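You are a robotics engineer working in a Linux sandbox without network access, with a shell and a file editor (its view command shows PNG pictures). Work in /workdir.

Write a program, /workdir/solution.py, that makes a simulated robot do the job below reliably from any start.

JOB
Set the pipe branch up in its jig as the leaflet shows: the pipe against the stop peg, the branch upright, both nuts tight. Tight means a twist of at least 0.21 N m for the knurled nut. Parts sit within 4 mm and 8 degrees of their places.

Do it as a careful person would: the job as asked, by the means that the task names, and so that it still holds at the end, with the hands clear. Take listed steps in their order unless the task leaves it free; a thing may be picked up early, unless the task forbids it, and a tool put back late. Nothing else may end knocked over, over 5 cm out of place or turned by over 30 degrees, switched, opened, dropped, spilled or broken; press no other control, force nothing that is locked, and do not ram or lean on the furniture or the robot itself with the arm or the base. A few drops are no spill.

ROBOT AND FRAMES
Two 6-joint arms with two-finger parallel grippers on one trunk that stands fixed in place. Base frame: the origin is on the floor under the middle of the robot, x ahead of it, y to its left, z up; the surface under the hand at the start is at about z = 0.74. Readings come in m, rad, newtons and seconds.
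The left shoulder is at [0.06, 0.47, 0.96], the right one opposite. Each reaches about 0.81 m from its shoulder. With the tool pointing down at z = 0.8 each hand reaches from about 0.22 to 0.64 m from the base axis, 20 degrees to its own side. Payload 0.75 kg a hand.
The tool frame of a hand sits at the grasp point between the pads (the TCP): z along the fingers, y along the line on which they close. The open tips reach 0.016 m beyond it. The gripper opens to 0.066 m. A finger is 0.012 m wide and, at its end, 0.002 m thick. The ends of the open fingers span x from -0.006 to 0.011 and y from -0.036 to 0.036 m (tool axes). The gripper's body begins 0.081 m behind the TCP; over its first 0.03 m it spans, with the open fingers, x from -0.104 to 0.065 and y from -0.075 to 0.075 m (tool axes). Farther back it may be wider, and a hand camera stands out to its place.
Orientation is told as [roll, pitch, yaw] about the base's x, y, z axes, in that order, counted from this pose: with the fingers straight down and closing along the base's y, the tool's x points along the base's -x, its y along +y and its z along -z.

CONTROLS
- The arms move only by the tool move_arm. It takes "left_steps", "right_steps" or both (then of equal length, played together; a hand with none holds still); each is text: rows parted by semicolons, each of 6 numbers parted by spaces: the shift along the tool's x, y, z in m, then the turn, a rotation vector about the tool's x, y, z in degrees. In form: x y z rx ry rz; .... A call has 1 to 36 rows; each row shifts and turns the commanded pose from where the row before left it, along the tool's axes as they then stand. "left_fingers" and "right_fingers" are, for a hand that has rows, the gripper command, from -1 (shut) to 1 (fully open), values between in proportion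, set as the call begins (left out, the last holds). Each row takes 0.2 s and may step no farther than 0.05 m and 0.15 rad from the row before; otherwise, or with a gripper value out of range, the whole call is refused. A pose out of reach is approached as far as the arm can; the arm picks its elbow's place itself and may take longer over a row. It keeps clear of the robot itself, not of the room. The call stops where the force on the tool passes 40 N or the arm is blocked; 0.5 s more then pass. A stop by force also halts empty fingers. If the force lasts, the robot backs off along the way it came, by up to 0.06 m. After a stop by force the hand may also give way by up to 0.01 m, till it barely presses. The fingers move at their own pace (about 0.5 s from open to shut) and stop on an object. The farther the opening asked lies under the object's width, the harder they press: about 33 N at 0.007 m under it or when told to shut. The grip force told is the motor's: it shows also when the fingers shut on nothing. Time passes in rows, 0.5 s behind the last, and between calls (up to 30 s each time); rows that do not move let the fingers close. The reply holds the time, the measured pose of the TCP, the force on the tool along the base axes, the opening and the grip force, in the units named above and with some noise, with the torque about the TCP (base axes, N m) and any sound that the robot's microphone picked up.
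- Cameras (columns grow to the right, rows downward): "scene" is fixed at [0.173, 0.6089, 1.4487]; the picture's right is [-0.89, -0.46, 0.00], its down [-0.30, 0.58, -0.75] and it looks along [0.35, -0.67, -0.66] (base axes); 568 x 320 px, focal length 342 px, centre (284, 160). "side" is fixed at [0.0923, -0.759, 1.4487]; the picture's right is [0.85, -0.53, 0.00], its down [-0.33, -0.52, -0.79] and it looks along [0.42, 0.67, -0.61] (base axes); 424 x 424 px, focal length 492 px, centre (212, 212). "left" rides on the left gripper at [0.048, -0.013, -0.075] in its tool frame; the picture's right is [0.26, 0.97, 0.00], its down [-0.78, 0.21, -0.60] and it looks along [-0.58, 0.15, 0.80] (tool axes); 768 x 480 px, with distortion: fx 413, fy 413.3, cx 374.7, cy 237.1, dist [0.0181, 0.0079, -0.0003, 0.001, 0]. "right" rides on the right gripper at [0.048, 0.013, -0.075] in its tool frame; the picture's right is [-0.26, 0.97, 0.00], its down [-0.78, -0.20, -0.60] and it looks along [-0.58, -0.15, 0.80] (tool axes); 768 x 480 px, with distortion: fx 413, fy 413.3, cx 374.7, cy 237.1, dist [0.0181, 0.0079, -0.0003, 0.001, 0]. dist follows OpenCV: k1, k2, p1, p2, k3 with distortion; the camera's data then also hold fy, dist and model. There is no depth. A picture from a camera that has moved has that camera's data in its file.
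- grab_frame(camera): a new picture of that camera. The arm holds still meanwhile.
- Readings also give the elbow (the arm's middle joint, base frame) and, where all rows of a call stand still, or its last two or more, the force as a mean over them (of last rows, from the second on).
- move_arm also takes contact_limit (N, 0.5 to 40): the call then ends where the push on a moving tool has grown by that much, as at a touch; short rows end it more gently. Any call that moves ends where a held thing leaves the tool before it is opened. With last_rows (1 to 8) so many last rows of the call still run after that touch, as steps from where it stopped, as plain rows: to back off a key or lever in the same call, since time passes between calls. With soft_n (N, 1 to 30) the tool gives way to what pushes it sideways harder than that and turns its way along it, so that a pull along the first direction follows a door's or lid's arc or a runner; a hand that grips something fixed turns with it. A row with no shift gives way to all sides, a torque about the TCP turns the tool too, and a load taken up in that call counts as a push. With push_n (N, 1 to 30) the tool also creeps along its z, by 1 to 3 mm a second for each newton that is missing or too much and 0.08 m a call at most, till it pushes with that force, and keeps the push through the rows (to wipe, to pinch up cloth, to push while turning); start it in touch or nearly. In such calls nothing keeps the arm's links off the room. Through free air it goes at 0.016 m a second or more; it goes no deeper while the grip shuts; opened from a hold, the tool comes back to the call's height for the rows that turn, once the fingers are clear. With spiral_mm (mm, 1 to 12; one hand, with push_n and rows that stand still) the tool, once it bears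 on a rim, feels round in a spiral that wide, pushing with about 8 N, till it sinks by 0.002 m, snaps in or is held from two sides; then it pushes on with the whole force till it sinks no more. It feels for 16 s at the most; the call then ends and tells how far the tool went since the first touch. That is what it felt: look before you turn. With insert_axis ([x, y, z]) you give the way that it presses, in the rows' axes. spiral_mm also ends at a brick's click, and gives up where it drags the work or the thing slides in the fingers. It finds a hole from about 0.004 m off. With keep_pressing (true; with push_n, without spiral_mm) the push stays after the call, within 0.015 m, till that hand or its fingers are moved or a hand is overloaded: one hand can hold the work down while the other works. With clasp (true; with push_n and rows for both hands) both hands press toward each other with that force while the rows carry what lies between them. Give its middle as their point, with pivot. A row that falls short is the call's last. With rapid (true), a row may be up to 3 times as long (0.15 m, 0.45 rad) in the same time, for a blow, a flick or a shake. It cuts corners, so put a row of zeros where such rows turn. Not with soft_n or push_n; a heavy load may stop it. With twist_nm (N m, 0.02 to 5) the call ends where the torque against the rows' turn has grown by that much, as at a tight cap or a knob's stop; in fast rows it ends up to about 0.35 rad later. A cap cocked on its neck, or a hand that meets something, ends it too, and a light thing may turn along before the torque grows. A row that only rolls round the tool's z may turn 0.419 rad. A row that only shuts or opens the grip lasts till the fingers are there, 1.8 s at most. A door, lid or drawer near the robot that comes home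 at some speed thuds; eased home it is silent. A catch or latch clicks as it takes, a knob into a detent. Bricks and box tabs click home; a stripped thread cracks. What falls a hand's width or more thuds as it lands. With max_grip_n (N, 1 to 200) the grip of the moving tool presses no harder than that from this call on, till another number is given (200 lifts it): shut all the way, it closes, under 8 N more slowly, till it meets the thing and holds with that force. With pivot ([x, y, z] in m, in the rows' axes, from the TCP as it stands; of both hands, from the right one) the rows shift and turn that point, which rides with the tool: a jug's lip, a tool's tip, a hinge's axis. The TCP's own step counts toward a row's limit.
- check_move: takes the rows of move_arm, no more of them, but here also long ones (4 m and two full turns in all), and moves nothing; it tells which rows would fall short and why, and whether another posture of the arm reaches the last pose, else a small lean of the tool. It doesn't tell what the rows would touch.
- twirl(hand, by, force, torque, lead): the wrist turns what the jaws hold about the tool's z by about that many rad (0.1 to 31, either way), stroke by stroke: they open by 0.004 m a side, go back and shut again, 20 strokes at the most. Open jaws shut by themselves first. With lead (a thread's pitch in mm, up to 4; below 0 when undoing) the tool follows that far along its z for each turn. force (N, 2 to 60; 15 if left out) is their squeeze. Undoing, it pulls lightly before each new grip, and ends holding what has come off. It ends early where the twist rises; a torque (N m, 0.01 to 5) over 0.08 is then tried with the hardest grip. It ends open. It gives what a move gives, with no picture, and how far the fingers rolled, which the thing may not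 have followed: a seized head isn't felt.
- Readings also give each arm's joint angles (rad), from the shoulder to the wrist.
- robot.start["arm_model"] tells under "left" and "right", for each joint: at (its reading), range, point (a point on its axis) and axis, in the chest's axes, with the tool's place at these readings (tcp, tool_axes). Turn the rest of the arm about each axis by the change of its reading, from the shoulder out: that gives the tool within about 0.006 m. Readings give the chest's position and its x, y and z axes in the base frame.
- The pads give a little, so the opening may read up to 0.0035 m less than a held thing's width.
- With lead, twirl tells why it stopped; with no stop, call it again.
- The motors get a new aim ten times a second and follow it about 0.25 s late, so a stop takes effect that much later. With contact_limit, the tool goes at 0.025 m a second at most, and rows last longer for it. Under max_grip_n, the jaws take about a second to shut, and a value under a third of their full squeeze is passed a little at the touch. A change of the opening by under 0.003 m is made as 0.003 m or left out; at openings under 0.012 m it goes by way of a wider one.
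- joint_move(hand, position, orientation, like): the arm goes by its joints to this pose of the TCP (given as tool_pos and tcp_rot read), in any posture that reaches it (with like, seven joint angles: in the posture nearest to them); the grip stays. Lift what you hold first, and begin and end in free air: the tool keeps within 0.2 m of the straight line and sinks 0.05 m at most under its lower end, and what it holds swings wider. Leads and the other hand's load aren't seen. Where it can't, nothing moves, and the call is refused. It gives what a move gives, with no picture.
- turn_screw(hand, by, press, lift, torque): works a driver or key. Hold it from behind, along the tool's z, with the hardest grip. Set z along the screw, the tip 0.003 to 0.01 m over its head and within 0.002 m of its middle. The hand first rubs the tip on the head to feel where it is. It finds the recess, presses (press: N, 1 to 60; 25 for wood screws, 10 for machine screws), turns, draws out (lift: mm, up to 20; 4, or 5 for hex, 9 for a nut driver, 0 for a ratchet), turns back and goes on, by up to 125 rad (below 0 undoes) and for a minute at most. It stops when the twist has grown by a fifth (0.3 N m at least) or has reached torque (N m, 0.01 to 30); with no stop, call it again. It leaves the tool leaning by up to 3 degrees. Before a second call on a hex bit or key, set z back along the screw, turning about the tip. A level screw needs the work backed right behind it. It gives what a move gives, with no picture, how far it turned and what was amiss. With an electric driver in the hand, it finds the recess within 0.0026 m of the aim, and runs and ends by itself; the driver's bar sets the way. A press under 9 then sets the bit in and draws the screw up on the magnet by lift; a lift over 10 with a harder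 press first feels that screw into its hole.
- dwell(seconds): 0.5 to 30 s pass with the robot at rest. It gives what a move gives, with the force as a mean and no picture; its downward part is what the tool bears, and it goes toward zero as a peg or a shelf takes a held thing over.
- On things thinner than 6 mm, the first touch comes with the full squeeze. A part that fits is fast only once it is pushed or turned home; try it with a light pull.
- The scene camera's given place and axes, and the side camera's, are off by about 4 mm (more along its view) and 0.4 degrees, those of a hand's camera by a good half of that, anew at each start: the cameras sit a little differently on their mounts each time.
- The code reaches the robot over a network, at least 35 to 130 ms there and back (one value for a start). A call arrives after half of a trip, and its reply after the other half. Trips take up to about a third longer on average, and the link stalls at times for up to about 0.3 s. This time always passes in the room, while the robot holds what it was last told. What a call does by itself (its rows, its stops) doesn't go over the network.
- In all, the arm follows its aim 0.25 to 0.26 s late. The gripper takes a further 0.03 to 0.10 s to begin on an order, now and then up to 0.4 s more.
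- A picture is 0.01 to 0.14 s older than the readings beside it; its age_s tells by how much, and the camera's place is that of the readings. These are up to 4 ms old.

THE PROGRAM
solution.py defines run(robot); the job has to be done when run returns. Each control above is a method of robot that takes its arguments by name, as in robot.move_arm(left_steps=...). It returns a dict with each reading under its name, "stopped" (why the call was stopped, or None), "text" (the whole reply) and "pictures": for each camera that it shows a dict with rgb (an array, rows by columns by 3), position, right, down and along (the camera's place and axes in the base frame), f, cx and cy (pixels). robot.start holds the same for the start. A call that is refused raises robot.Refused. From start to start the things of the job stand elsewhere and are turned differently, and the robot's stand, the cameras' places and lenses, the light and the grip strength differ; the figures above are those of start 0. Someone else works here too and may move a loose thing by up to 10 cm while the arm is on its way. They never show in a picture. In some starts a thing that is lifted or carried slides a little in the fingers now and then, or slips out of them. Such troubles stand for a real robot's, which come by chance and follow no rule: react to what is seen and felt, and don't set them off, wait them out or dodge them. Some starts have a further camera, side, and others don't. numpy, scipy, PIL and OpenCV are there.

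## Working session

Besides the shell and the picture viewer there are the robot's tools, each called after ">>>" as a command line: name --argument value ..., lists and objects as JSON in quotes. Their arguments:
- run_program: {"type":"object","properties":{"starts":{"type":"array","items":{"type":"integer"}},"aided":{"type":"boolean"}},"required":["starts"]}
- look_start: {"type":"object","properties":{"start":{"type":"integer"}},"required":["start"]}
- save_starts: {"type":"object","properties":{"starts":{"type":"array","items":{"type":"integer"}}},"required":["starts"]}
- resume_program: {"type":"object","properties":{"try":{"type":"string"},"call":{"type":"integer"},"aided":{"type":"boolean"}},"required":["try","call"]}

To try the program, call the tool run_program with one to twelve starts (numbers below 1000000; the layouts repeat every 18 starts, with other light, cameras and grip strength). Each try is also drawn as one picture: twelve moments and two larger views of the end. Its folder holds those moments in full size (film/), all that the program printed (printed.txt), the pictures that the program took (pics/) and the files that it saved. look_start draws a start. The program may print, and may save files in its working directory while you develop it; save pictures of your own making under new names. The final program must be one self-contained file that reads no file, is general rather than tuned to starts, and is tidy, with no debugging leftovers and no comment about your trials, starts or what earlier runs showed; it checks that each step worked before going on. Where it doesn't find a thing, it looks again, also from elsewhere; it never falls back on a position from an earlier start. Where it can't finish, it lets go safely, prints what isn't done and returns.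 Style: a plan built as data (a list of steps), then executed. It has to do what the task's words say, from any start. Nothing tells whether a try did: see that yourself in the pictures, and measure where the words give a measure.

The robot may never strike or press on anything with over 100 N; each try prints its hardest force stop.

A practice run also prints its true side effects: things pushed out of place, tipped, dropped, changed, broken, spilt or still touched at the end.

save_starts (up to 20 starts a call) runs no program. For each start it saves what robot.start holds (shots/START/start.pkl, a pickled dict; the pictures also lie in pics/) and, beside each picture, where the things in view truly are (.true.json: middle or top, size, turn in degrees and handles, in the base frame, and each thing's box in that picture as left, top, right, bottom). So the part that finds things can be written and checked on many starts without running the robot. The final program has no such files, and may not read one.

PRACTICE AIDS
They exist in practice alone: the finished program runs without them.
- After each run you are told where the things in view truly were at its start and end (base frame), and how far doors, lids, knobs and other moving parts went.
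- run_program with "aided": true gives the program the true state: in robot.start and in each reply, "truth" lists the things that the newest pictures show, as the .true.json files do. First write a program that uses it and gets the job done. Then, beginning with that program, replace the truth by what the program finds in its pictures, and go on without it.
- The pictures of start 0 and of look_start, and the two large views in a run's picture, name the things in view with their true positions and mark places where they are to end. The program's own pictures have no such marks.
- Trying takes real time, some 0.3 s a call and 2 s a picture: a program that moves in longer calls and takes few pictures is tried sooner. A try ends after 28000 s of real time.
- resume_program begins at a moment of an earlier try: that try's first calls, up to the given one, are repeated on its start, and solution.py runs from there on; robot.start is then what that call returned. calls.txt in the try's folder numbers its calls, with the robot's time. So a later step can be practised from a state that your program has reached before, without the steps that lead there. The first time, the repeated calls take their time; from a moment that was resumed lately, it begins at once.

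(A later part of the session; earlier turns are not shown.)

```bash
cd /workdir && cat src/25_belief.py src/30_vision.py src/40_arm.py src/45_view.py
```

```text
# ---------------------------------------------------------------- what is believed

def doubt(millimetres, degrees, about=np.eye(4)):
    """The covariance of a small step, told by its spreads in the frame about."""
    sizes = np.r_[np.broadcast_to(millimetres, 3) * MM, np.broadcast_to(degrees, 3) * DEG]
    return adjoint(about) @ np.diag(sizes ** 2) @ adjoint(about).T


@dataclass(eq=False)
class Guess:
    """A pose, or six joint offsets, with its place in the belief."""
    value: np.ndarray
    index: slice


class Belief:
    """A Kalman filter over the small errors of all guesses.

    A measured step depends on them through links: pairs of a guess and a 6 x 6 matrix.
    """

    def __init__(self):
        self.guesses = []
        self.cov = np.zeros((0, 0))

    def add(self, value, spread):
        guess = Guess(value, slice(len(self.cov), len(self.cov) + 6))
        self.guesses.append(guess)
        self.cov = np.pad(self.cov, (0, 6))
        self.fade(guess, 0, spread)
        return guess

    def fade(self, guess, kept, spread):
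        """Keeps only a share of what is known of a guess's error, and adds new doubt."""
        self.cov[guess.index] *= kept
        self.cov[:, guess.index] *= kept
        self.cov[guess.index, guess.index] += spread

    def reset(self, guess, value, spread):
        guess.value = value
        self.fade(guess, 0, spread)

    def slope(self, links):
        out = np.zeros((6, len(self.cov)))
        for guess, matrix in links:
            out[:, guess.index] += matrix
        return out

    def spread(self, links):
        slope = self.slope(links)
        return slope @ self.cov @ slope.T

    def learn(self, links, info, pull):
        slope = self.slope(links)
        shared = self.cov @ slope.T
        gain = shared @ np.linalg.inv(np.eye(6) + info @ slope @ shared)
        change = gain @ pull
        self.cov = self.cov - gain @ info @ shared.T
        self.cov = (self.cov + self.cov.T) / 2
        for guess in self.guesses:
            step = change[guess.index]
            guess.value = guess.value + step if guess.value.ndim == 1 else guess.value @ nudge(step)

# ---------------------------------------------------------------- pictures

class Picture:
    """One camera picture, with its lens."""

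    def __init__(self, data):
        self.rgb = data["rgb"]
        self.size = np.array(self.rgb.shape[1::-1])
        self.focal = np.array([data["f"], data.get("fy", data["f"])])
        self.centre = np.array([data["cx"], data["cy"]])
        self.dist = np.array(data.get("dist", np.zeros(5)), float)
        axes = Rotation.from_matrix(np.array([data["right"], data["down"], data["along"]]).T)
        self.told = pose(axes.as_matrix(), data["position"])
        tone = cv2.GaussianBlur(100 * np.sqrt((self.rgb.astype(np.float32) + 12) / 255), (0, 0), 0.8)
        self.slopes = [cv2.Sobel(tone, cv2.CV_32F, *d, scale=1 / 8) for d in ((1, 0), (0, 1))]
        self.grain = float(np.median(np.linalg.norm(self.slopes[0][::4, ::4], axis=2))) + 0.05
        self.fingers = []
        self.open_view = np.ones(self.rgb.shape[:2], np.uint8)

    @cached_property
    def colours(self):
        """Log red and log blue against green, and log brightness."""
        log = np.log(cv2.GaussianBlur(self.rgb.astype(np.float32), (0, 0), 1.0) + 8)
        return np.dstack([log[..., 0] - log[..., 1], log[..., 2] - log[..., 1], log.mean(2)])

    def cover(self, hulls, seen_at):
        """Notes the hand's own fingers, convex solids whose frame lies at seen_at before the camera."""
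        for hull in hulls:
            self.fingers.append(hull.faces @ inverse(seen_at))
            p = carry(seen_at, hull.corners)
            pixels = p[:, :2] / np.maximum(p[:, 2:], 3 * MM) * self.focal + self.centre
            cv2.fillConvexPoly(self.open_view, cv2.convexHull(np.rint(pixels).astype(np.int32)), 0)
        self.open_view = cv2.erode(self.open_view, np.ones((7, 7), np.uint8))

    def sees(self, p):
        """Which points in the camera's frame are in the picture and not behind a finger."""
        seen = self.shows(self.project(p))
        for faces in self.fingers:
            rate = p @ faces[:, :3].T + 1e-12
            reach = (0.6 * MM - faces[:, 3]) / rate
            enter = np.where(rate < 0, reach, 0).max(1)
            leave = np.where(rate > 0, reach, 1).min(1)
            seen &= enter > np.minimum(leave, 1)
        return seen

    def project(self, p):
        """Pixels of points in the camera's frame; far outside where they can't be seen."""
        depth = np.maximum(p[..., 2], 1e-4)
        x, y = p[..., 0] / depth, p[..., 1] / depth
        k1, k2, p1, p2, k3 = self.dist
        r2 = np.minimum(x * x + y * y, 3)
        gain = 1 + r2 * (k1 + r2 * (k2 + r2 * k3))
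        u = x * gain + 2 * p1 * x * y + p2 * (r2 + 2 * x * x)
        v = y * gain + 2 * p2 * x * y + p1 * (r2 + 2 * y * y)
        return np.where(p[..., 2:] > 0.01, np.stack([u, v], -1) * self.focal + self.centre, -1e4)

    def shows(self, pixels, border=3):
        return ((pixels > border) & (pixels < self.size - 1 - border)).all(-1)

    def edge_strength(self, pixels, normals, offsets):
        """How clearly the picture has an edge across each normal, at these offsets along it."""
        across = along = 0
        tangents = normals[:, ::-1] * [1, -1]
        for aside in (-1.3, 0, 1.3):
            at = (pixels + aside * tangents)[:, None] + offsets[:, None] * normals[:, None]
            gx, gy = (cv2.remap(s, at.astype(np.float32), None, cv2.INTER_LINEAR) for s in self.slopes)
            across = across + gx * normals[:, None, :1] + gy * normals[:, None, 1:]
            along = along + gx * tangents[:, None, :1] + gy * tangents[:, None, 1:]
        across, along = (np.linalg.norm(g, axis=2) / (3 * self.grain) for g in (across, along))
        return across, across ** 2 / (across ** 2 + 5 * along ** 2 + 1e-6)


@dataclass
class Trace:
    """The visible edge points of a shape in a picture."""
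    points: np.ndarray
    pixels: np.ndarray
    normals: np.ndarray
    edge: np.ndarray
    slope: np.ndarray       # pixels along the normal for a small step of the shape in its own frame


def trace(picture, shape, seen_at, screens=(), spacing=4.0):
    """seen_at is the shape's pose in the camera's frame; screens are (shape, pose) that may hide it."""
    eye = inverse(seen_at)[:3, 3]
    points, tangents, edge = shape.edges(eye)
    pixels = picture.project(carry(seen_at, points))
    way = (picture.project(carry(seen_at, points + tangents * 1e-4)) - pixels) * 10
    length = np.linalg.norm(way, axis=1)
    keep = picture.shows(pixels) & (length > 0.2)
    count = np.floor(np.cumsum(np.where(keep, length, 0)) / spacing)
    keep = np.flatnonzero(keep & (np.diff(count, prepend=-1) > 0))
    keep = keep[picture.sees(carry(seen_at, points[keep])) & (shape.bored(points[keep]) < 0.1 * MM)]
    for screen, at in ((shape, seen_at), *screens):
        keep = keep[~screen.hides(carry(inverse(at) @ seen_at, points[keep]), inverse(at)[:3, 3])]
    points, pixels, normals = points[keep], pixels[keep], unit(way[keep])[:, ::-1] * [1, -1]
    moved = picture.project(carry(seen_at, points[:, None] + 1e-5 * np.eye(3))) - pixels[:, None]
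    pull = (moved * normals[:, None]).sum(2) / 1e-5
    return Trace(points, pixels, normals, edge[keep], np.c_[pull, np.cross(points, pull)])


def edge_peaks(picture, traced, reach):
    """The likeliest edges along each normal: their offsets and how much each counts."""
    offsets = np.arange(-reach - 1, reach + 1.1, 0.5)
    strength, aligned = picture.edge_strength(traced.pixels, traced.normals, offsets)
    before, here, after = strength[:, :-4], strength[:, 2:-2], strength[:, 4:]
    peak = (here >= strength[:, 1:-3]) & (here > strength[:, 3:-1]) & (here > before) & (here > after)
    offset = offsets[2:-2] + 0.5 * (before - after) / np.minimum(before + after - 2 * here, -1e-6)
    clear = np.maximum(here - 1, 0)
    weight = peak * aligned[:, 2:-2] * clear / (clear + 3)
    best = np.argsort(-weight, axis=1)[:, :min(6, 2 + reach // 3)]
    return np.take_along_axis(np.where(peak, offset, 0), best, 1), np.take_along_axis(weight, best, 1)


@dataclass
class Fit:
    """Where a shape lies in the camera's frame, and how well the picture tells it."""
    at: np.ndarray
    step: np.ndarray        # the step from the guess, in the shape's frame
    info: np.ndarray        # information from the picture about that step, ...
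    pull: np.ndarray        # ... and info times the step that the picture alone would take
    support: float          # mean weight of the edges found under the shape's edge points
    count: int
    score: float

    @property
    def good(self):
        return self.count >= 20 and self.support > 0.38


CLUTTER = 0.12      # the weight of the edges that chance puts near a point
PAR = 0.8           # what a point has to score to speak for a fit


def converge(slope, offset, weight, share, starts, widths):
    """Draws trial steps (in standard deviations) onto the edges through ever narrower windows."""
    steps = starts
    for width in widths:
        miss = offset - (steps @ slope.T)[..., None]
        near = weight * np.exp(-0.5 * (miss / width) ** 2)
        total = near.sum(2)
        aim = (near * offset).sum(2) / (total + 1e-9)
        trust = share * total / (total + CLUTTER) / width ** 2
        info = (slope.T * trust[:, None]) @ slope + np.eye(slope.shape[1])
        steps = np.linalg.solve(info, ((trust * aim) @ slope)[..., None])[..., 0]
    score = (share * (np.log1p(total / CLUTTER) - PAR)).sum(1) - 0.5 * (steps ** 2).sum(1)
    best = score.argmax()
    return steps[best], trust[best], aim[best], total[best], score[best]


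def trial_steps(slope, offset, weight, share, start, reach):
    """The most promising of many steps along the directions that move the outline most."""
    _, sizes, ways = np.linalg.svd(slope / np.sqrt(len(slope)), full_matrices=False)
    ways = ways[:4][sizes[:4] > 0.8]
    if not len(ways):
        return start[None]
    draws = np.random.default_rng(0).normal(size=(min(40 * 5 ** len(ways), 3000), len(ways)))
    steps = start + 1.2 * draws @ ways
    few = np.arange(0, len(slope), 1 + len(slope) // 250)
    width = np.clip(sizes[0] / 5, 1.2, 3)
    grid = np.arange(-reach - 8, reach + 9)
    near = weight[few, None] * np.exp(-0.5 * ((grid[:, None] - offset[few, None]) / width) ** 2)
    table = (share[few, None] * len(slope) / len(few)) * np.log1p(near.max(2) / (2 * CLUTTER))
    column = np.clip(np.rint(steps @ slope[few].T) - grid[0], 0, len(grid) - 1).astype(int)
    score = table[np.arange(len(few)), column].sum(1) - 0.5 * (steps ** 2).sum(1)
    return np.vstack([start, steps[np.argsort(-score)[:11]]])


def fit(picture, shape, guess, spread, screens=(), start=np.zeros(6), rounds=3):
    """Fits a shape to the picture's edges.

    guess is its pose in the camera's frame and spread the covariance
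    of the step that may be needed from there; the search begins at the step start.
    """
    values, vectors = np.linalg.eigh(spread)
    root = (vectors * np.sqrt(np.maximum(values, 0)))[:, values > 1e-14]
    step = np.linalg.pinv(root) @ start
    for number in range(rounds):
        at = guess @ nudge(root @ step)
        traces = trace(picture, shape, at, screens)
        if len(traces.edge) < 8:
            return Fit(guess, np.zeros(6), np.zeros((6, 6)), np.zeros(6), 0.0, 0, 0.0)
        slope = traces.slope @ root
        blur = np.percentile(np.linalg.norm(slope, axis=1), 80)
        reach = int(np.clip(3 * blur + 3, 4, (45, 8, 4)[min(number, 2)]))
        offset, weight = edge_peaks(picture, traces, reach)
        share = 1 / (1 + 0.08 * np.bincount(traces.edge)[traces.edge])
        starts, widths = step[None], [1.0, 0.8, 0.7, 0.7]
        offset = offset + (slope @ step)[:, None]
        if number == 0:
            starts = trial_steps(slope, offset, weight, share, step, reach)
        if number < 2:
            widths = [w for w in (3.0, 2.4, 1.9, 1.5, 1.2) if w < blur + 0.5 and w < reach / 4] + widths
        step, trust, aim, found, score = converge(slope, offset, weight, share, starts, widths)
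    weighted = traces.slope.T * trust
    return Fit(guess @ nudge(root @ step), root @ step, weighted @ traces.slope, weighted @ aim,
               float(np.minimum(found, 1).mean()), len(found), float(score))


# ---------------------------------------------------------------- the arms

UPPER_ARM, ELBOW_BEND, FOREARM, HAND = 0.30585, 11.227 * DEG, 0.3, 0.1998
SHOULDER = np.array([0.06, 0.47, 0.96])
TOOL_DOWN = pose(np.diag([-1.0, 1.0, -1.0]))
JOINTS_LOW = np.array([-0.9, -1.2, 0.6, -2.6, 0.25, -2.95])
JOINTS_HIGH = np.array([1.9, 1.12, 2.75, 2.6, 2.1, 2.95])
OFFSET_SPREAD = np.array([1.0, 0.6, 0.6, 2.5, 1.3, 4.5]) * DEG
SLACK = doubt(0.6, 0.15, at_mm(z=-100))
# How far a joint's command leads it while it turns one way or the other against its friction.
LEAD_UP = np.array([3, 3, 7, 2, 1, 5]) * 1e-3
LEAD_DOWN = np.array([-2, -28, -2, -4, -7, -3]) * 1e-3
BLOCKED = np.array([11, 11, 19]) * MM       # a lag of the tool that friction alone does not explain


class Trouble(Exception):
    """Something did not go as planned."""


class Arm:
    """One arm. Its joints are told as they read, its poses as they truly are in the world."""

    def __init__(self, robot, name, belief, base):
        self.robot, self.name, self.belief, self.base = robot, name, belief, base
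        self.sign = 1 if name == "right" else -1
        self.shoulder = SHOULDER * [1, -self.sign, 1]
        self.offsets = belief.add(np.zeros(6), np.diag(OFFSET_SPREAD ** 2))
        self.slack = belief.add(np.eye(4), SLACK)
        self.joints = None
        self.read(robot.start)
        self.aim = self.told
        self.told_mount = inverse(self.told) @ Picture(robot.start["pictures"][name]).told
        self.mount = belief.add(self.told_mount, doubt([2, 2, 3.5], 0.25))
        self.wood = None
        self.load = None

    # kinematics

    def frames(self, q):
        """The frames of the six joints and of the tool, in the base frame."""
        s = self.sign
        waist = shift(*self.shoulder) @ rot_z(s * q[0])
        elbow = waist @ rot_y(q[1] + ELBOW_BEND) @ shift(z=UPPER_ARM) @ rot_y(q[2] - ELBOW_BEND - np.pi / 2)
        wrist = elbow @ shift(FOREARM) @ rot_x(s * q[3])
        tool = wrist @ rot_y(q[4]) @ rot_x(s * q[5]) @ shift(HAND) @ rot_y(np.pi / 2)
        return waist, elbow, wrist, tool

    def forward(self, q):
        return self.frames(q)[-1]

    def jacobian(self, q):
        """The step of the tool, in its own frame, for a small turn of each joint."""
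        waist, elbow, wrist, tool = self.frames(q)
        axes = ((waist, 5, self.sign), (waist, 4, 1), (elbow, 4, 1), (wrist, 3, self.sign), (wrist, 4, 1),
                (tool, 5, self.sign))
        return np.array([sign * adjoint(inverse(tool) @ frame)[:, k] for frame, k, sign in axes]).T

    def backward(self, tools):
        """The joints that put the tool at these poses in the base frame; NaN out of reach."""
        rot = tools[..., :3, :3]
        x, y, z = np.moveaxis(tools[..., :3, 3] - HAND * rot[..., 2] - self.shoulder, -1, 0)
        cosine = (x * x + y * y + z * z - UPPER_ARM ** 2 - FOREARM ** 2) / (2 * UPPER_ARM * FOREARM)
        bend = np.arccos(np.where(abs(cosine) <= 1, cosine, np.nan))
        waist = np.arctan2(y, x)
        upper = np.arctan2(np.hypot(x, y), z) - np.arctan2(FOREARM * np.sin(bend), UPPER_ARM + FOREARM * cosine)
        slope = upper + bend
        along = np.stack([np.sin(slope) * np.cos(waist), np.sin(slope) * np.sin(waist), np.cos(slope)], -1)
        aside = np.stack([-np.sin(waist), np.cos(waist), 0 * waist], -1)
        n = np.stack([along, aside, np.cross(along, aside)], -2) @ rot
        return np.stack([self.sign * waist, upper - ELBOW_BEND, bend + ELBOW_BEND,
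                         self.sign * np.arctan2(n[..., 1, 2], -n[..., 2, 2]), np.arccos(np.clip(n[..., 0, 2], -1, 1)),
                         self.sign * np.arctan2(n[..., 0, 1], -n[..., 0, 0])], -1)

    def joints_for(self, hands):
        return self.backward(inverse(self.base.value) @ hands @ inverse(self.slack.value)) - self.offsets.value

    def hand_at(self, joints):
        return self.base.value @ self.forward(joints + self.offsets.value) @ self.slack.value

    @property
    def hand(self):
        return self.hand_at(self.joints)

    def room(self, hands):
        """How far the joints stay inside their working range at these poses; below zero outside."""
        q = self.joints_for(hands)
        return np.nan_to_num(np.minimum(q - JOINTS_LOW, JOINTS_HIGH - q).min(-1), nan=-1)

    # readings

    def read(self, reply):
        key = self.name + "_"
        rot = Rotation.from_euler("xyz", reply[key + "tcp_rot"]).as_matrix()
        self.told = pose(rot, reply[key + "tool_pos"]) @ TOOL_DOWN
        self.opening = reply[key + "gripper_width"]
        self.force = np.array(reply[key + "force"])
        self.moment = np.array(reply[key + "moment"])
        self.arrive(np.delete(reply[key + "joint angles"], 2))

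    def arrive(self, joints):
        """Takes on a new posture, in which less is known of the arm's slack."""
        if self.joints is not None:
            kept = np.exp(-np.sqrt(np.abs(joints - self.joints).max() / 0.3))
            self.slack.value = nudge(kept * step_of(self.slack.value))
            self.belief.fade(self.slack, kept, (1 - kept ** 2) * SLACK)
        self.joints = joints

    # motion

    def send(self, path, fingers=None, **options):
        """Commands a path of joints, a row for each; returns why it was stopped, if it was."""
        if np.isnan(path).any():
            raise Trouble("the way is out of reach")
        if fingers is not None:
            options[self.name + "_fingers"] = float(np.clip(2 * fingers / WIDEST - 1, -1, 1))
        for first in range(0, len(path), 36):
            rows, aim = [], self.aim
            for joints in path[first:first + 36]:
                step = step_of(inverse(aim) @ self.forward(joints))
                row = np.r_[step[:3].round(4), (step[3:] / DEG).round(2)]
                aim = aim @ nudge(row * [1, 1, 1, DEG, DEG, DEG])
                rows.append(" ".join(f"{value:.4f}" for value in row))
            reply = self.robot.move_arm(**{self.name + "_steps": "; ".join(rows)}, **options)
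            self.read(reply)
            self.aim = self.told if reply["stopped"] else aim
            if reply["stopped"]:
                return reply["stopped"]
        return None

    def move(self, path, **options):
        stopped = self.send(path, **options)
        if stopped:
            raise Trouble(f"the {self.name} arm was stopped: {stopped}")

    @property
    def command(self):
        return self.backward(self.aim)

    @property
    def lag(self):
        """From the tool to where it is commanded to be."""
        return (self.aim - self.told)[:3, 3]

    def rows_for(self, a, b, pace):
        step = step_of(inverse(self.forward(a)) @ self.forward(b))
        return max(np.linalg.norm(step[:3]) / pace, np.linalg.norm(step[3:]) / min(0.13, 6 * pace + 0.02),
                   np.abs(b - a).max() / 0.2)

    def paced(self, path, pace):
        """Rows that lead the joints along a path, starting and stopping softly, at a pace in metres a row."""
        commands = [self.command]
        lead, moved = np.clip(self.command - self.joints, LEAD_DOWN, LEAD_UP), np.zeros(6)
        for before, joints in zip([self.joints, *path], path):
            moved = np.clip(moved + joints - before, -0.005, 0.005)
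            lead = np.where(moved > 0.003, LEAD_UP, np.where(moved < -0.003, LEAD_DOWN, lead))
            commands.append(joints + lead)
        if np.isnan(commands).any():
            raise Trouble("the way is out of reach")
        length = np.r_[0, np.cumsum([self.rows_for(a, b, pace) + 1e-6 for a, b in zip(commands, commands[1:])])]
        count = int(length[-1] + 2.7)
        steps = np.minimum(np.minimum(np.arange(1, count + 1), np.arange(count, 0, -1) - 0.3) / 2, 1)
        marks = np.cumsum(steps) / steps.sum() * length[-1]
        return np.array([np.interp(marks, length, column) for column in np.array(commands).T]).T

    def path_through(self, stops):
        """Straight in the joints from each posture to the next."""
        return np.vstack([np.linspace(a, b, int(np.abs(b - a).max() / 0.04) + 5)[1:]
                          for a, b in zip([self.joints, *stops], stops)])

    def swing(self, stops, **options):
        self.move(self.paced(self.path_through(stops), 0.035), **options)

    def path_along(self, goals):
        """Straight in the world from each pose of the hand to the next."""
        hands = []
        for start, goal in zip([self.hand, *goals], goals):
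            step = step_of(inverse(start) @ goal)
            count = int(max(np.linalg.norm(step[:3]) / 0.004, np.linalg.norm(step[3:]) / 0.03)) + 1
            hands += [start @ nudge(step * (k + 1) / count) for k in range(count)]
        return self.joints_for(np.array(hands))

    def glide(self, *goals, pace=0.015, **options):
        self.move(self.paced(self.path_along(goals), pace), **options)

    def inch(self, way, twist=np.zeros(3), pivot=np.zeros(3)):
        """Shifts the command slowly along the base axes and turns it about a point of the hand."""
        count = int(max(np.linalg.norm(way) / (1.2 * MM), np.linalg.norm(twist) / 0.006)) + 1
        point = carry(self.aim, pivot)
        self.move(self.backward(np.array([shift(*(point + t * way)) @ turn(t * twist) @ shift(*-point) @ self.aim
                                          for t in np.arange(1, count + 1) / count])))

    def stir(self, radius):
        """Takes the command once round a level circle, and back to its middle."""
        angles = np.linspace(0, 2.5 * np.pi, 21)[1:]
        reach = radius * np.minimum(np.minimum(np.arange(1, 21), np.arange(19, -1, -1)) / 3, 1)
        self.move(self.backward(np.array([shift(r * np.cos(a), r * np.sin(a)) @ self.aim
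                                          for r, a in zip(reach, angles)])))

    def creep(self, goal, key, back=UP, within=0.7 * MM):
        """Brings the hand down to a pose in small steps, on a line that leads back from it.

        The point key of the hand is kept on that line. Tells whether nothing was in the way.
        """
        slant = back / back[2]
        for _ in range(24):
            hand = self.hand
            error = carry(goal, key) - carry(hand, key)
            height = max(-error[2], 0)
            aside = (error + height * slant) * [1, 1, 0]
            twist = step_of(goal @ inverse(hand))[3:]
            twist *= np.linalg.norm(twist) > DEG
            if np.linalg.norm(aside) < within and height < 1.2 * within:
                break
            if (np.abs(self.lag) > BLOCKED).any():
                return False
            on_line = np.linalg.norm(aside) < 2 * within + 0.06 * height
            drop = min(0.75 * height + 0.3 * MM, 8 * MM) * on_line * (height > 0.6 * within)
            self.inch(0.9 * aside - drop * slant, 0.6 * twist, key)
        return True

    def set_fingers(self, opening):
        self.move([self.command] * 4, fingers=opening)


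# ---------------------------------------------------------------- looking

FIT_TRUST = 0.4     # neighbouring edge points share their errors


class View:
    """A picture from a hand's camera, with the posture in which it was taken."""

    def __init__(self, arm, data):
        self.arm, self.opening = arm, arm.opening
        self.picture = Picture(data)
        self.joints = arm.backward(self.picture.told @ inverse(arm.told_mount))
        self.picture.cover(finger_hulls(arm.opening), inverse(arm.mount.value))
        self.resume()

    def resume(self):
        """Makes this the view that the belief about the arm speaks of."""
        self.arm.arrive(self.joints)
        self.camera = self.arm.hand @ self.arm.mount.value
        return self

    def links(self, place):
        """How the errors of the arm make a thing at this place in the world seem to move."""
        arm, back = self.arm, inverse(place)
        joints = self.joints + arm.offsets.value
        tool = arm.base.value @ arm.forward(joints)
        return [(arm.base, -adjoint(back @ arm.base.value)),
                (arm.offsets, -adjoint(back @ tool) @ arm.jacobian(joints)),
                (arm.slack, -adjoint(back @ tool @ arm.slack.value)),
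                (arm.mount, -adjoint(back @ self.camera))]

    def match(self, shape, seen_at, spread, screens=(), tries=1):
        """Fits a shape within a spread, from other starts too while the fit is poor."""
        back = inverse(self.camera)
        screens = [(other, back @ at) for other, at in screens]
        rng = np.random.default_rng(tries)
        best = fit(self.picture, shape, seen_at, spread, screens)
        for _ in range(tries - 1):
            if best.support > 0.5:
                break
            start = rng.multivariate_normal(np.zeros(6), spread, check_valid="ignore")
            best = max(best, fit(self.picture, shape, seen_at, spread, screens, start), key=lambda f: f.score)
        return best

    def learn(self, links, found):
        if found.good:
            self.arm.belief.learn(links, FIT_TRUST * found.info, FIT_TRUST * found.pull)
            self.camera = self.arm.hand @ self.arm.mount.value
        return found

    def check_mount(self):
        """Learns from the fingers' edges how the camera sits on the hand."""
        mount = self.arm.mount
        links = [(mount, -adjoint(mount.value))]
        hulls, self.picture.fingers = self.picture.fingers, []
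        found = self.match(finger_tips(self.opening), inverse(mount.value), self.arm.belief.spread(links))
        self.picture.fingers = hulls
        return self.learn(links, found)

    def check_jig(self, screens=(), tries=1):
        """Learns from the jig where the camera is."""
        links = self.links(np.eye(4))
        return self.learn(links, self.match(JIG, inverse(self.camera), self.arm.belief.spread(links), screens, tries))

    def discover_jig(self):
        """The same while the jig's place is known only roughly."""
        start, cover = plate_step(self)
        links = self.links(np.eye(4))
        found = fit(self.picture, JIG, inverse(self.camera), self.arm.belief.spread(links), start=start)
        return cover > 0.4 and self.learn(links, found).good

    def check_part(self, part, screens=(), tries=1):
        """Learns where a part is, on the table or in this hand."""
        if part is self.arm.load:
            seen_at = inverse(self.arm.mount.value) @ part.guess.value
            links = [(part.guess, np.eye(6)), (self.arm.mount, -adjoint(inverse(seen_at)))]
        else:
            seen_at = inverse(self.camera) @ part.at
            links = [(part.guess, np.eye(6)), *self.links(part.at)]
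        return self.learn(links, self.match(part.kind.shape, seen_at, self.arm.belief.spread(links), screens, tries))

    def try_pose(self, shape, at, spread, screens=()):
        """Fits a shape near a pose and learns nothing."""
        return self.match(shape, inverse(self.camera) @ at, spread + self.arm.belief.spread(self.links(at)), screens)
```

```bash
cd /workdir && cat src/50_search.py src/60_plan.py src/70_bench.py
```

```text
# ---------------------------------------------------------------- finding things by their colour

# Colours are told against the table's wood, as Picture.colours gives them.
HUES = {"wood": (0, 0), "orange": (0.56, -0.55), "red": (0.9, 0.28), "grey": (-0.16, 0.3), "brass": (0.07, -0.42),
        "blue": (-0.6, 0.74), "brown": (0.15, -0.06)}
TINTS = {"orange": ("orange", -3, 3), "red": ("red", -3, 3), "brass": ("brass", -3, 3), "blue": ("blue", -3, 3),
         "grey": ("grey", -3, 0.25), "dark": ("grey", -3, -0.2), "light": ("grey", -0.55, 3), "wood": ("wood", -3, 3)}
WORK_AREA = np.array([[-0.27, -0.54], [0.33, 0.48]])


def wood_colour(views):
    colours = np.vstack([v.picture.colours[::4, ::4][v.picture.open_view[::4, ::4] > 0] for v in views])
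    return np.median(colours[(colours[:, 0] - colours[:, 1] > 0.25) & (colours[:, 2] > 3.7)], axis=0)


def tinted(view, tint):
    """How far each pixel of a view has a tint."""
    hue, darkest, lightest = TINTS[tint]
    colours = view.picture.colours - view.arm.wood.astype(np.float32)
    near = {name: 1 / ((colours[..., 0] - a) ** 2 + (colours[..., 1] - b) ** 2 + 0.003) ** 3
            for name, (a, b) in HUES.items()}
    shade = np.clip(np.minimum(colours[..., 2] - darkest, lightest - colours[..., 2]) / 0.3 + 0.5, 0, 1)
    return near[hue] / sum(near.values()) * shade


class Stain:
    """How much of a tint a set of views shows at points of the world, but for known bodies."""

    def __init__(self, views, tint, known=(), trim=1):
        self.views, self.masks = views, []
        for view in views:
            seen = view.picture.open_view.copy()
            for shape, at in known:
                pixels = view.picture.project(carry(inverse(view.camera) @ at, shape.skin))
                if pixels.min() > -1e4:
                    outline = cv2.convexHull(np.rint(pixels).astype(np.int32))
                    cv2.fillConvexPoly(seen, outline, 0)
                    cv2.polylines(seen, [outline], True, 0, 9)
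            mask = cv2.erode(tinted(view, tint), np.ones((trim, trim), np.uint8))
            self.masks.append(np.dstack([mask * seen, seen]).astype(np.float32))

    def counts(self, points):
        """For each point, how many views show the tint there and how many show the point at all."""
        total = 0
        for view, mask in zip(self.views, self.masks):
            pixels = view.picture.project(carry(inverse(view.camera), points)).astype(np.float32)
            total = total + cv2.remap(mask, pixels, None, cv2.INTER_NEAREST)
        return total[..., 0], total[..., 1]

    def share(self, points):
        showing, seen = self.counts(points)
        return showing / (seen + 0.2)


def laid(spots, points):
    """The points as they lie at each of the spots (x, y, heading)."""
    c, s = np.cos(spots[:, 2:]), np.sin(spots[:, 2:])
    x, y, z = points.T
    return np.stack([spots[:, :1] + c * x - s * y, spots[:, 1:2] + s * x + c * y, z + 0 * c], -1)


def climb(score, spots, reach, count):
    """Takes the best spots that lie apart and improves each by trial; returns them with their scores."""
    rng = np.random.default_rng(0)
    picked = []
    for spot in spots[np.argsort(-score(spots))[:300]]:
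        if len(picked) < count and all(np.hypot(*(spot - other)[:2]) > 2.5 * reach[0] for other in picked):
            picked.append(spot)
    picked = np.array(picked)
    for width in (1, 0.7, 0.5, 0.3, 0.2):
        trials = picked[:, None] + width * np.vstack([np.zeros(3), rng.normal(size=(24, 3))]) * reach
        scores = score(trials.reshape(-1, 3)).reshape(len(picked), -1)
        picked = trials[np.arange(len(picked)), scores.argmax(1)]
    return picked, scores.max(1)


def plate_step(view):
    """The step that lays the jig's plate over the blue patch in a view, and how well it then covers it."""
    stain = Stain([view], "blue")
    top = JIG.skin[np.abs(JIG.skin[:, 2] - PLATE_TOP * MM) < 1.5 * MM]
    top = some(top, 250)

    def score(spots):
        blue, seen = stain.counts(laid(spots, top))
        return (2 * blue - seen).mean(1)

    spots = np.random.default_rng(0).uniform(-1, 1, (3000, 3)) * [0.15, 0.2, 0.25]
    spots, scores = climb(score, spots, np.array([0.012, 0.012, 0.08]), 4)
    x, y, angle = spots[scores.argmax()]
    return np.array([x, y, 0, 0, 0, angle]), scores.max()


def table_grid(area, step):
    return np.stack(np.meshgrid(*(np.arange(a, b, step) for a, b in area.T), indexing="ij"), -1)


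def likely_poses(stain, kind, rest, area, count):
    """Poses in the area at which the tint fills the part, resting like this, and ends round it."""
    inside, halo = some(carry(rest, kind.shape.skin), 60), carry(rest, kind.shape.halo)
    halo = some(halo[halo[:, 2] > inside[:, 2].min()], 60)

    def score(spots):
        return stain.share(laid(spots, inside)).mean(1) - stain.share(laid(spots, halo)).mean(1)

    middle = carry(rest, kind.shape.middle)
    cells = table_grid(area, 6 * MM)
    cells = some(cells[stain.share(np.dstack([cells, np.full(cells.shape[:2], middle[2])])) > 0.4], 500)
    if not len(cells):
        return []
    headings = np.arange(1 if lean(rest) % np.pi < 0.1 and np.ptp(kind.shape.box[:, :2], axis=0).std() < MM else 12)
    spots = np.array([(*(cell - carry(rot_z(a), middle)[:2]), a) for cell in cells for a in headings * 30 * DEG])
    spots, scores = climb(score, spots, np.array([0.005, 0.005, 0.15 * (len(headings) > 1)]), count)
    return [(value, shift(x, y) @ rot_z(angle) @ rest) for (x, y, angle), value in zip(spots, scores)]


# ---------------------------------------------------------------- what stands on the table

MAP_AREA = np.array([[-0.33, -0.66], [0.45, 0.6]])
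CELL = 3 * MM
CELLS = table_grid(MAP_AREA, CELL)


class Ground:
    """A map of how high things stand on the table."""

    def __init__(self, heights):
        self.heights, self.widened = heights.astype(np.float32), {}

    @staticmethod
    def cells(points):
        index = np.rint((points[..., :2] - MAP_AREA[0]) / CELL).astype(int)
        return tuple(np.clip(index[..., k], 0, CELLS.shape[k] - 1) for k in (0, 1))

    @classmethod
    def of_bodies(cls, bodies):
        heights = np.zeros(CELLS.shape[:2])
        for shape, at in bodies:
            points = carry(at, shape.skin)
            np.maximum.at(heights, cls.cells(points), points[:, 2])
        return cls(heights)

    @classmethod
    def of_views(cls, views, known, top=0.27):
        """Whatever is not table in any view is taken to stand there, as high as that goes on."""
        bare = Stain(views, "wood", known, trim=5)
        heights = np.zeros(CELLS.shape[:2])
        standing = np.ones(heights.shape, bool)
        for z in np.r_[np.arange(0.002, 0.06, 0.005), np.arange(0.06, top, 0.015)]:
            if not standing.any():
                break
            points = np.c_[CELLS[standing], np.full(standing.sum(), z)]
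            points = np.resize(points, (len(points) // 1000 + 1, 1000, 3))
            free, seen = (c.ravel()[:standing.sum()] for c in bare.counts(points))
            standing[standing] = (free < 0.5 + 0.1 * seen) & (seen > (0.5 if z < 0.1 else -1))
            heights[standing] = z
        return cls(cv2.medianBlur(heights.astype(np.float32), 3))

    def depth(self, points, margin):
        """How deep the lowest of each row of points lies in the ground, widened by a margin."""
        if margin not in self.widened:
            size = 2 * round(margin / CELL) + 1
            self.widened[margin] = cv2.dilate(self.heights, cv2.getStructuringElement(cv2.MORPH_ELLIPSE, (size, size)))
        return (self.widened[margin][self.cells(points)] - points[..., 2]).max(-1)


# ---------------------------------------------------------------- choosing grips

STAND_OFF = 0.07        # how far the hand stands back from a grip when it looks
TRANSFER = 4.0          # the cost of picking a part up and putting it down


def opening_for(width):
    return min(width + 14 * MM, WIDEST)


def placed(poses, points):
    return points @ np.swapaxes(poses[:, :3, :3], 1, 2) + poses[:, None, :3, 3]


def crowding(hands, opening, known, seen):
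    """The cost of the hand's nearness to known bodies and to whatever else was seen; infinite for a clash."""
    fingers, body = placed(hands, finger_points(opening)), placed(hands, HAND_POINTS)
    clash = (known.depth(fingers, 3 * MM) > -1.2 * MM) | (known.depth(body, 9 * MM) > -5 * MM)
    cost = np.where(clash, np.inf, 0)
    for ground, points, margin, above, weight in ((known, fingers, 6, 1, 1), (known, body, 21, 20, 1.5),
                                                  (seen, fingers, 0, 0, 3), (seen, fingers, 6, 0, 1),
                                                  (seen, body, 9, 5, 3), (seen, body, 21, 20, 1)):
        cost += weight * np.clip((ground.depth(points, margin * MM) / MM + above) / (above + 10), 0, 1.5)
    return cost


def hand_costs(arm, hands, opening, known, seen, rise):
    """What it costs to grip with the hand at each pose, from where it also has to back off and rise."""
    cost = np.full(len(hands), np.inf)
    tilt, roll = np.arccos(np.clip(-hands[:, 2, 2], -1, 1)), np.abs(np.arcsin(np.clip(hands[:, 2, 1], -1, 1)))
    open_ = np.flatnonzero((tilt < 58 * DEG) & (roll < 36 * DEG))
    hands = hands[open_]
    room = np.min([arm.room(h) for h in (hands, hands @ shift(z=-STAND_OFF), shift(z=rise) @ hands)], axis=0)
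    open_, hands, room = open_[room > 0], hands[room > 0], room[room > 0]
    if len(open_):
        cost[open_] = ((tilt[open_] / (40 * DEG)) ** 2 + (roll[open_] / (22 * DEG)) ** 2
                       + 2 * np.clip(1 - room / 0.25, 0, 1) ** 2 + 0.15 * np.abs(arm.joints_for(hands)[:, 5])
                       + crowding(hands, opening, known, seen))
    return cost


@dataclass
class Halt:
    """A pose at which a part may be picked up or put down, and what is round it."""
    at: np.ndarray
    known: Ground
    seen: Ground
    rise: float = 0.04
    sweep: int = 0          # through how many twins the hand has to turn on from there, clockwise
    cost: float = 0.0

    def grip_costs(self, arm, kind):
        """Costs by twin and grip."""
        hands = self.at @ kind.twins[:, None] @ kind.grips
        costs = np.full(hands.shape[:2], np.inf)
        for width in set(kind.widths):
            these = kind.widths == width
            found = hand_costs(arm, hands[:, these].reshape(-1, 4, 4), opening_for(width), self.known, self.seen,
                               self.rise)
            costs[:, these] = found.reshape(len(kind.twins), -1) + kind.costs[these] / 2
        return np.max([np.roll(costs, k, axis=0) for k in range(self.sweep + 1)], axis=0) + self.cost


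@dataclass
class Transfer:
    """One arm takes a part by a grip, given in the part's frame, to a halt, where the part comes to lie at goal."""
    arm: Arm
    grip: np.ndarray
    width: float
    halt: Halt
    goal: np.ndarray
    cost: float


def first_transfer(arms, kind, start, end, between=(), shunned=()):
    """The first move of the cheapest way from the halt start to the halt end, or None if there is no way."""
    halts = [start, end, *between]
    costs = np.array([[halt.grip_costs(arm, kind) for arm in arms] for halt in halts], np.float32)
    for hand in shunned:
        apart = np.abs(start.at @ kind.twins[:, None] @ kind.grips - hand)
        costs[0] += 5 * ((apart[..., :3, :3].max((2, 3)) < 0.3) & (apart[..., :3, 3].max(2) < 8 * MM))
    twin, costs = costs.argmin(2), costs.min(2)
    remaining = np.where(np.arange(len(halts)) == 1, 0, np.inf)
    for _ in range(3):
        onward = (remaining[:, None, None] + costs).min(0)
        remaining[2:] = TRANSFER + (costs[2:] + onward).min((1, 2), initial=np.inf)
    total = costs[0] + costs + remaining[:, None, None]
    halt, arm, grip = np.unravel_index(total.argmin(), total.shape)
    if np.isinf(total.min()):
        return None
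    taken, given = kind.twins[twin[0, arm, grip]], kind.twins[twin[halt, arm, grip]]
    return Transfer(arms[arm], taken @ kind.grips[grip], kind.widths[grip], halts[halt],
                    halts[halt].at @ given @ inverse(taken), float(total.min()))


# ---------------------------------------------------------------- the bench: getting about and finding things

TABLE_HEIGHT = 0.74
# Points of the table, in the base frame, that the left hand looks at; the right takes their mirror images.
SURVEY = [(0.36, 0.2), (0.33, 0.0), (0.55, 0.0), (0.62, 0.2), (0.58, 0.42), (0.42, 0.45), (0.28, 0.38)]
SIGHT = unit(np.array([0, -0.27, 1]))       # a line of sight that the fingers leave free, in the camera's frame
FRONT = np.array([[-0.24, -0.3], [-0.1, 0.3]])      # the strip before the jig where parts are handed over


class Part:
    """A part, and what is believed of its pose: in the world, or in the hand that holds it."""

    def __init__(self, kind, belief):
        self.kind, self.guess = kind, belief.add(np.eye(4), doubt(1, 1))
        self.holder = None
        self.found = False

    @property
    def at(self):
        return self.guess.value if self.holder is None else self.holder.hand @ self.guess.value

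    @property
    def body(self):
        return self.kind.shape, self.at


def lying_doubt(kind, at, scale=1.0):
    """How far a part that was spotted by its colour may be from that pose."""
    if kind is PIPE:
        return scale ** 2 * doubt([5, 3, 5], [10, 3, 2])
    level = inverse(at) @ shift(*carry(at, kind.shape.middle))
    return scale ** 2 * doubt([3, 3, 1], [0.7, 0.7, 7], level)


class Bench:
    """Both arms, and what they have seen of the table."""

    def __init__(self, robot):
        self.robot, self.belief = robot, Belief()
        self.base = self.belief.add(shift(-0.5, 0.02, -TABLE_HEIGHT), doubt([50, 60, 3], [0.3, 0.3, 2]))
        self.arms = [Arm(robot, name, self.belief, self.base) for name in ("right", "left")]
        self.active = None
        self.fitted = []            # the parts that sit in the jig
        self.overview = []          # the views of the last survey
        self.spent = []             # (kind, place) of leads from it that have been followed
        self.clutter = Ground.of_bodies([])

    def bodies(self, but=None):
        return [(JIG, np.eye(4))] + [part.body for part in self.fitted if part is not but]

    # getting about

    def park(self, arm):
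        home = self.base.value @ shift(*arm.shoulder[:2], 1.1) @ shift(0.2) @ TOOL_DOWN
        self.go(arm, home)

    def use(self, arm):
        if self.active not in (None, arm):
            self.park(self.active)
        self.active = arm

    def travel(self, arm, goal, fingers=None):
        self.use(arm)
        self.go(arm, goal, fingers)

    def go(self, arm, goal, fingers=None):
        """Takes the hand to a pose by the lowest way that is clear."""
        ground = Ground(np.maximum(self.clutter.heights, Ground.of_bodies(self.bodies()).heights))
        points = [HAND_POINTS, finger_points(arm.opening)]
        if arm.load:
            points.append(carry(arm.load.guess.value, some(arm.load.kind.shape.skin, 150)))
        end = arm.joints_for(goal)
        if np.isnan(end).any():
            raise Trouble("the place is out of reach")
        ways = []
        for height, reach in ((0, 1), (0.1, 0.58), (0.14, 0.57), (0.18, 0.55), (0.24, 0.48), (0.32, 0.35)):
            stops = [q for q in (self.raised(arm, h, height, reach) for h in (arm.hand, goal))
                     if height and not np.isnan(q).any()] + [end]
            hands = np.array([arm.hand_at(q) for q in (arm.joints, *arm.path_through(stops))])
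            depth = ground.depth(placed(hands, np.vstack(points)), 18 * MM)
            gone = np.r_[0, np.cumsum(np.linalg.norm(np.diff(hands[:, :3, 3], axis=0), axis=1))]
            allowed = np.maximum(np.maximum(depth[0] - 0.4 * gone, depth[-1] - 0.4 * (gone[-1] - gone)), -0.03)
            ways.append(((depth - allowed).max(), stops))
            if ways[-1][0] < 4 * MM:
                break
        arm.swing(min(ways, key=lambda way: way[0])[1], fingers=fingers)

    def raised(self, arm, hand, height, reach):
        """The joints with the hand at least so high and its wrist at most so far from the shoulder."""
        hand = shift(z=max(height - hand[2, 3], 0)) @ hand
        out = carry(hand, -HAND * UP) - carry(self.base.value, arm.shoulder)
        excess = np.hypot(*out[:2]) - np.sqrt(max(reach ** 2 - out[2] ** 2, 0.04))
        return arm.joints_for(shift(*-max(excess, 0) * unit(out[:2])) @ hand)

    # looking

    def snap(self, arm):
        return View(arm, self.robot.grab_frame(camera=arm.name)["pictures"][arm.name])

    def look(self, arm, *parts):
        """Takes a picture and learns from the jig and from these parts; returns their fits."""
        view = self.snap(arm)
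        others = [part for part in (*self.fitted, arm.load, *parts) if part]
        view.check_jig([part.body for part in dict.fromkeys(others)])
        return [view.check_part(part, [(JIG, np.eye(4))] + [p.body for p in dict.fromkeys(others) if p is not part], 3)
                for part in parts]

    def viewpoint(self, arm, target, distance, tilt, aside):
        """The pose, nearest to a wanted tilt and bearing, from which the camera looks at a point."""
        spot = carry(arm.mount.value, distance * SIGHT)
        bearing = np.arctan2(*(target - carry(self.base.value, arm.shoulder))[1::-1])
        choices = np.array(list(product(np.arange(-20, 60, 4), np.arange(-80, 81, 10)))) * DEG
        hands = np.array([shift(*target) @ rot_z(bearing + b) @ rot_y(-t) @ TOOL_DOWN @ shift(*-spot)
                          for t, b in choices])
        points = placed(hands, np.vstack([HAND_POINTS, finger_points(WIDEST)]))
        cost = (np.abs(choices - [tilt, aside]) @ [1, 0.6] + 10 * (arm.room(hands) < 0.04)
                + 10 * (Ground.of_bodies(self.bodies()).depth(points, 21 * MM) > -0.025)
                + 10 * np.clip(self.clutter.depth(points, 21 * MM) + 0.025, 0, 0.2))
        return hands[cost.argmin()], cost.min()

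    def overlook(self, arm, target, distance, tilt, aside):
        hand, cost = self.viewpoint(arm, target, distance, tilt, aside)
        if cost > 10:
            return []
        self.travel(arm, hand, WIDEST)
        view = self.snap(arm)
        view.check_mount()
        return [view]

    def study(self, target, distance, tilt=10 * DEG, asides=(-35 * DEG, 35 * DEG)):
        """Views of a point from several sides, by the arm that is best placed."""
        arm = min(self.arms, key=lambda a: sum(self.viewpoint(a, target, distance, tilt, b)[1] for b in asides)
                  - 0.5 * (a is self.active))
        views = []
        for aside in asides:
            for view in self.overlook(arm, target, distance, tilt, aside):
                view.check_jig([part.body for part in self.fitted])
                views.append(view)
        return views

    def survey(self, aside=0.0):
        """Looks the whole table over with both hands, and learns from the jig where their cameras truly are."""
        self.overview, self.spent = [], []
        for arm in sorted(self.arms, key=lambda a: a is not self.active):
            targets = carry(self.base.value, [(x, -arm.sign * y, TABLE_HEIGHT) for x, y in SURVEY])
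            views = [view for target in targets for view in self.overlook(arm, target, 0.43, -20 * DEG, aside)]
            if arm.wood is None:
                arm.wood = wood_colour(views)
                if not any(view.resume().discover_jig() for view in views):
                    arm.wood = None
                    raise Trouble("the jig is not in sight")
            for view in views:
                view.resume().check_jig([part.body for part in self.fitted], 3)
            self.overview += views
        for view in self.overview:
            view.resume().check_jig([part.body for part in self.fitted])
        self.clutter = Ground.of_views(self.overview, self.bodies())

    # finding parts

    def leads(self, kind, views, area, rests):
        """Likely poses of a kind of part, the best first."""
        stain = Stain(views, kind.tint, [part.body for part in self.fitted])
        found = [lead for rest in rests for lead in likely_poses(stain, kind, rest, area, 10)]
        return [at for score, at in sorted(found, key=lambda lead: -lead[0]) if score > 0.3]

    def identify(self, part, views, at, scale=1.0):
        """Fits a part to the views near a pose, telling its lookalikes apart; tells whether it is there."""
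        kind, screens = part.kind, self.bodies()

        def settle(at, scale):
            self.belief.reset(part.guess, at, lying_doubt(kind, at, scale))
            return [view.resume().check_part(part, screens, 2) for view in views]

        fits = settle(at, scale)
        if len(kind.lookalikes) > 1:
            poses = part.at @ kind.lookalikes
            scores = [sum(view.try_pose(kind.shape, p, lying_doubt(kind, p, 0.7), screens).score for view in views)
                      for p in poses]
            fits = settle(poses[np.argmax(scores)], 0.7)
        fits = [found for found in fits if found.count >= 20]
        return bool(fits) and np.average([f.support for f in fits], weights=[f.count for f in fits]) > 0.42

    def inspect(self, part, lead):
        """Looks closely at a lead; returns the views if they show the part."""
        kind = part.kind
        middle = carry(lead, kind.shape.middle)
        views = self.study(middle, 0.26)
        area = middle[:2] + np.array([[-0.03], [0.03]])
        rest = shift(*-lead[:2, 3]) @ lead
        for at in ([lead, *self.leads(kind, views, area, [rest])[:2]] if views else []):
            if self.identify(part, views, at):
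                return views
        return None

    def searches(self, part):
        """Ever wider searches, each the leads that it gives."""
        kind = part.kind
        if not part.found:
            yield self.leads(kind, self.overview, WORK_AREA, kind.rests[:1])
        else:
            yield [part.at]
            middle = carry(part.at, kind.shape.middle) * [1, 1, 0]
            views = self.study(middle, 0.38, -10 * DEG, np.array([-45, 0, 45]) * DEG)
            self.spent = []
            yield self.leads(kind, views, middle[:2] + np.array([[-0.16], [0.16]]), kind.rests)
        for aside in (0, 35 * DEG):
            self.survey(aside)
            yield self.leads(kind, self.overview, WORK_AREA, kind.rests)

    def find(self, part):
        """Locates a loose part; returns close views of it."""
        for leads in self.searches(part):
            followed = 0
            for lead in leads:
                place = lead[:3, 3]
                if followed < 3 and not any(kind is part.kind and np.linalg.norm(place - other) < 0.02
                                            for kind, other in self.spent):
                    followed += 1
                    self.spent.append((part.kind, place))
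                    views = self.inspect(part, lead)
                    if views:
                        part.found = True
                        return views
        raise Trouble(f"no {part.kind.name} is to be seen")
```

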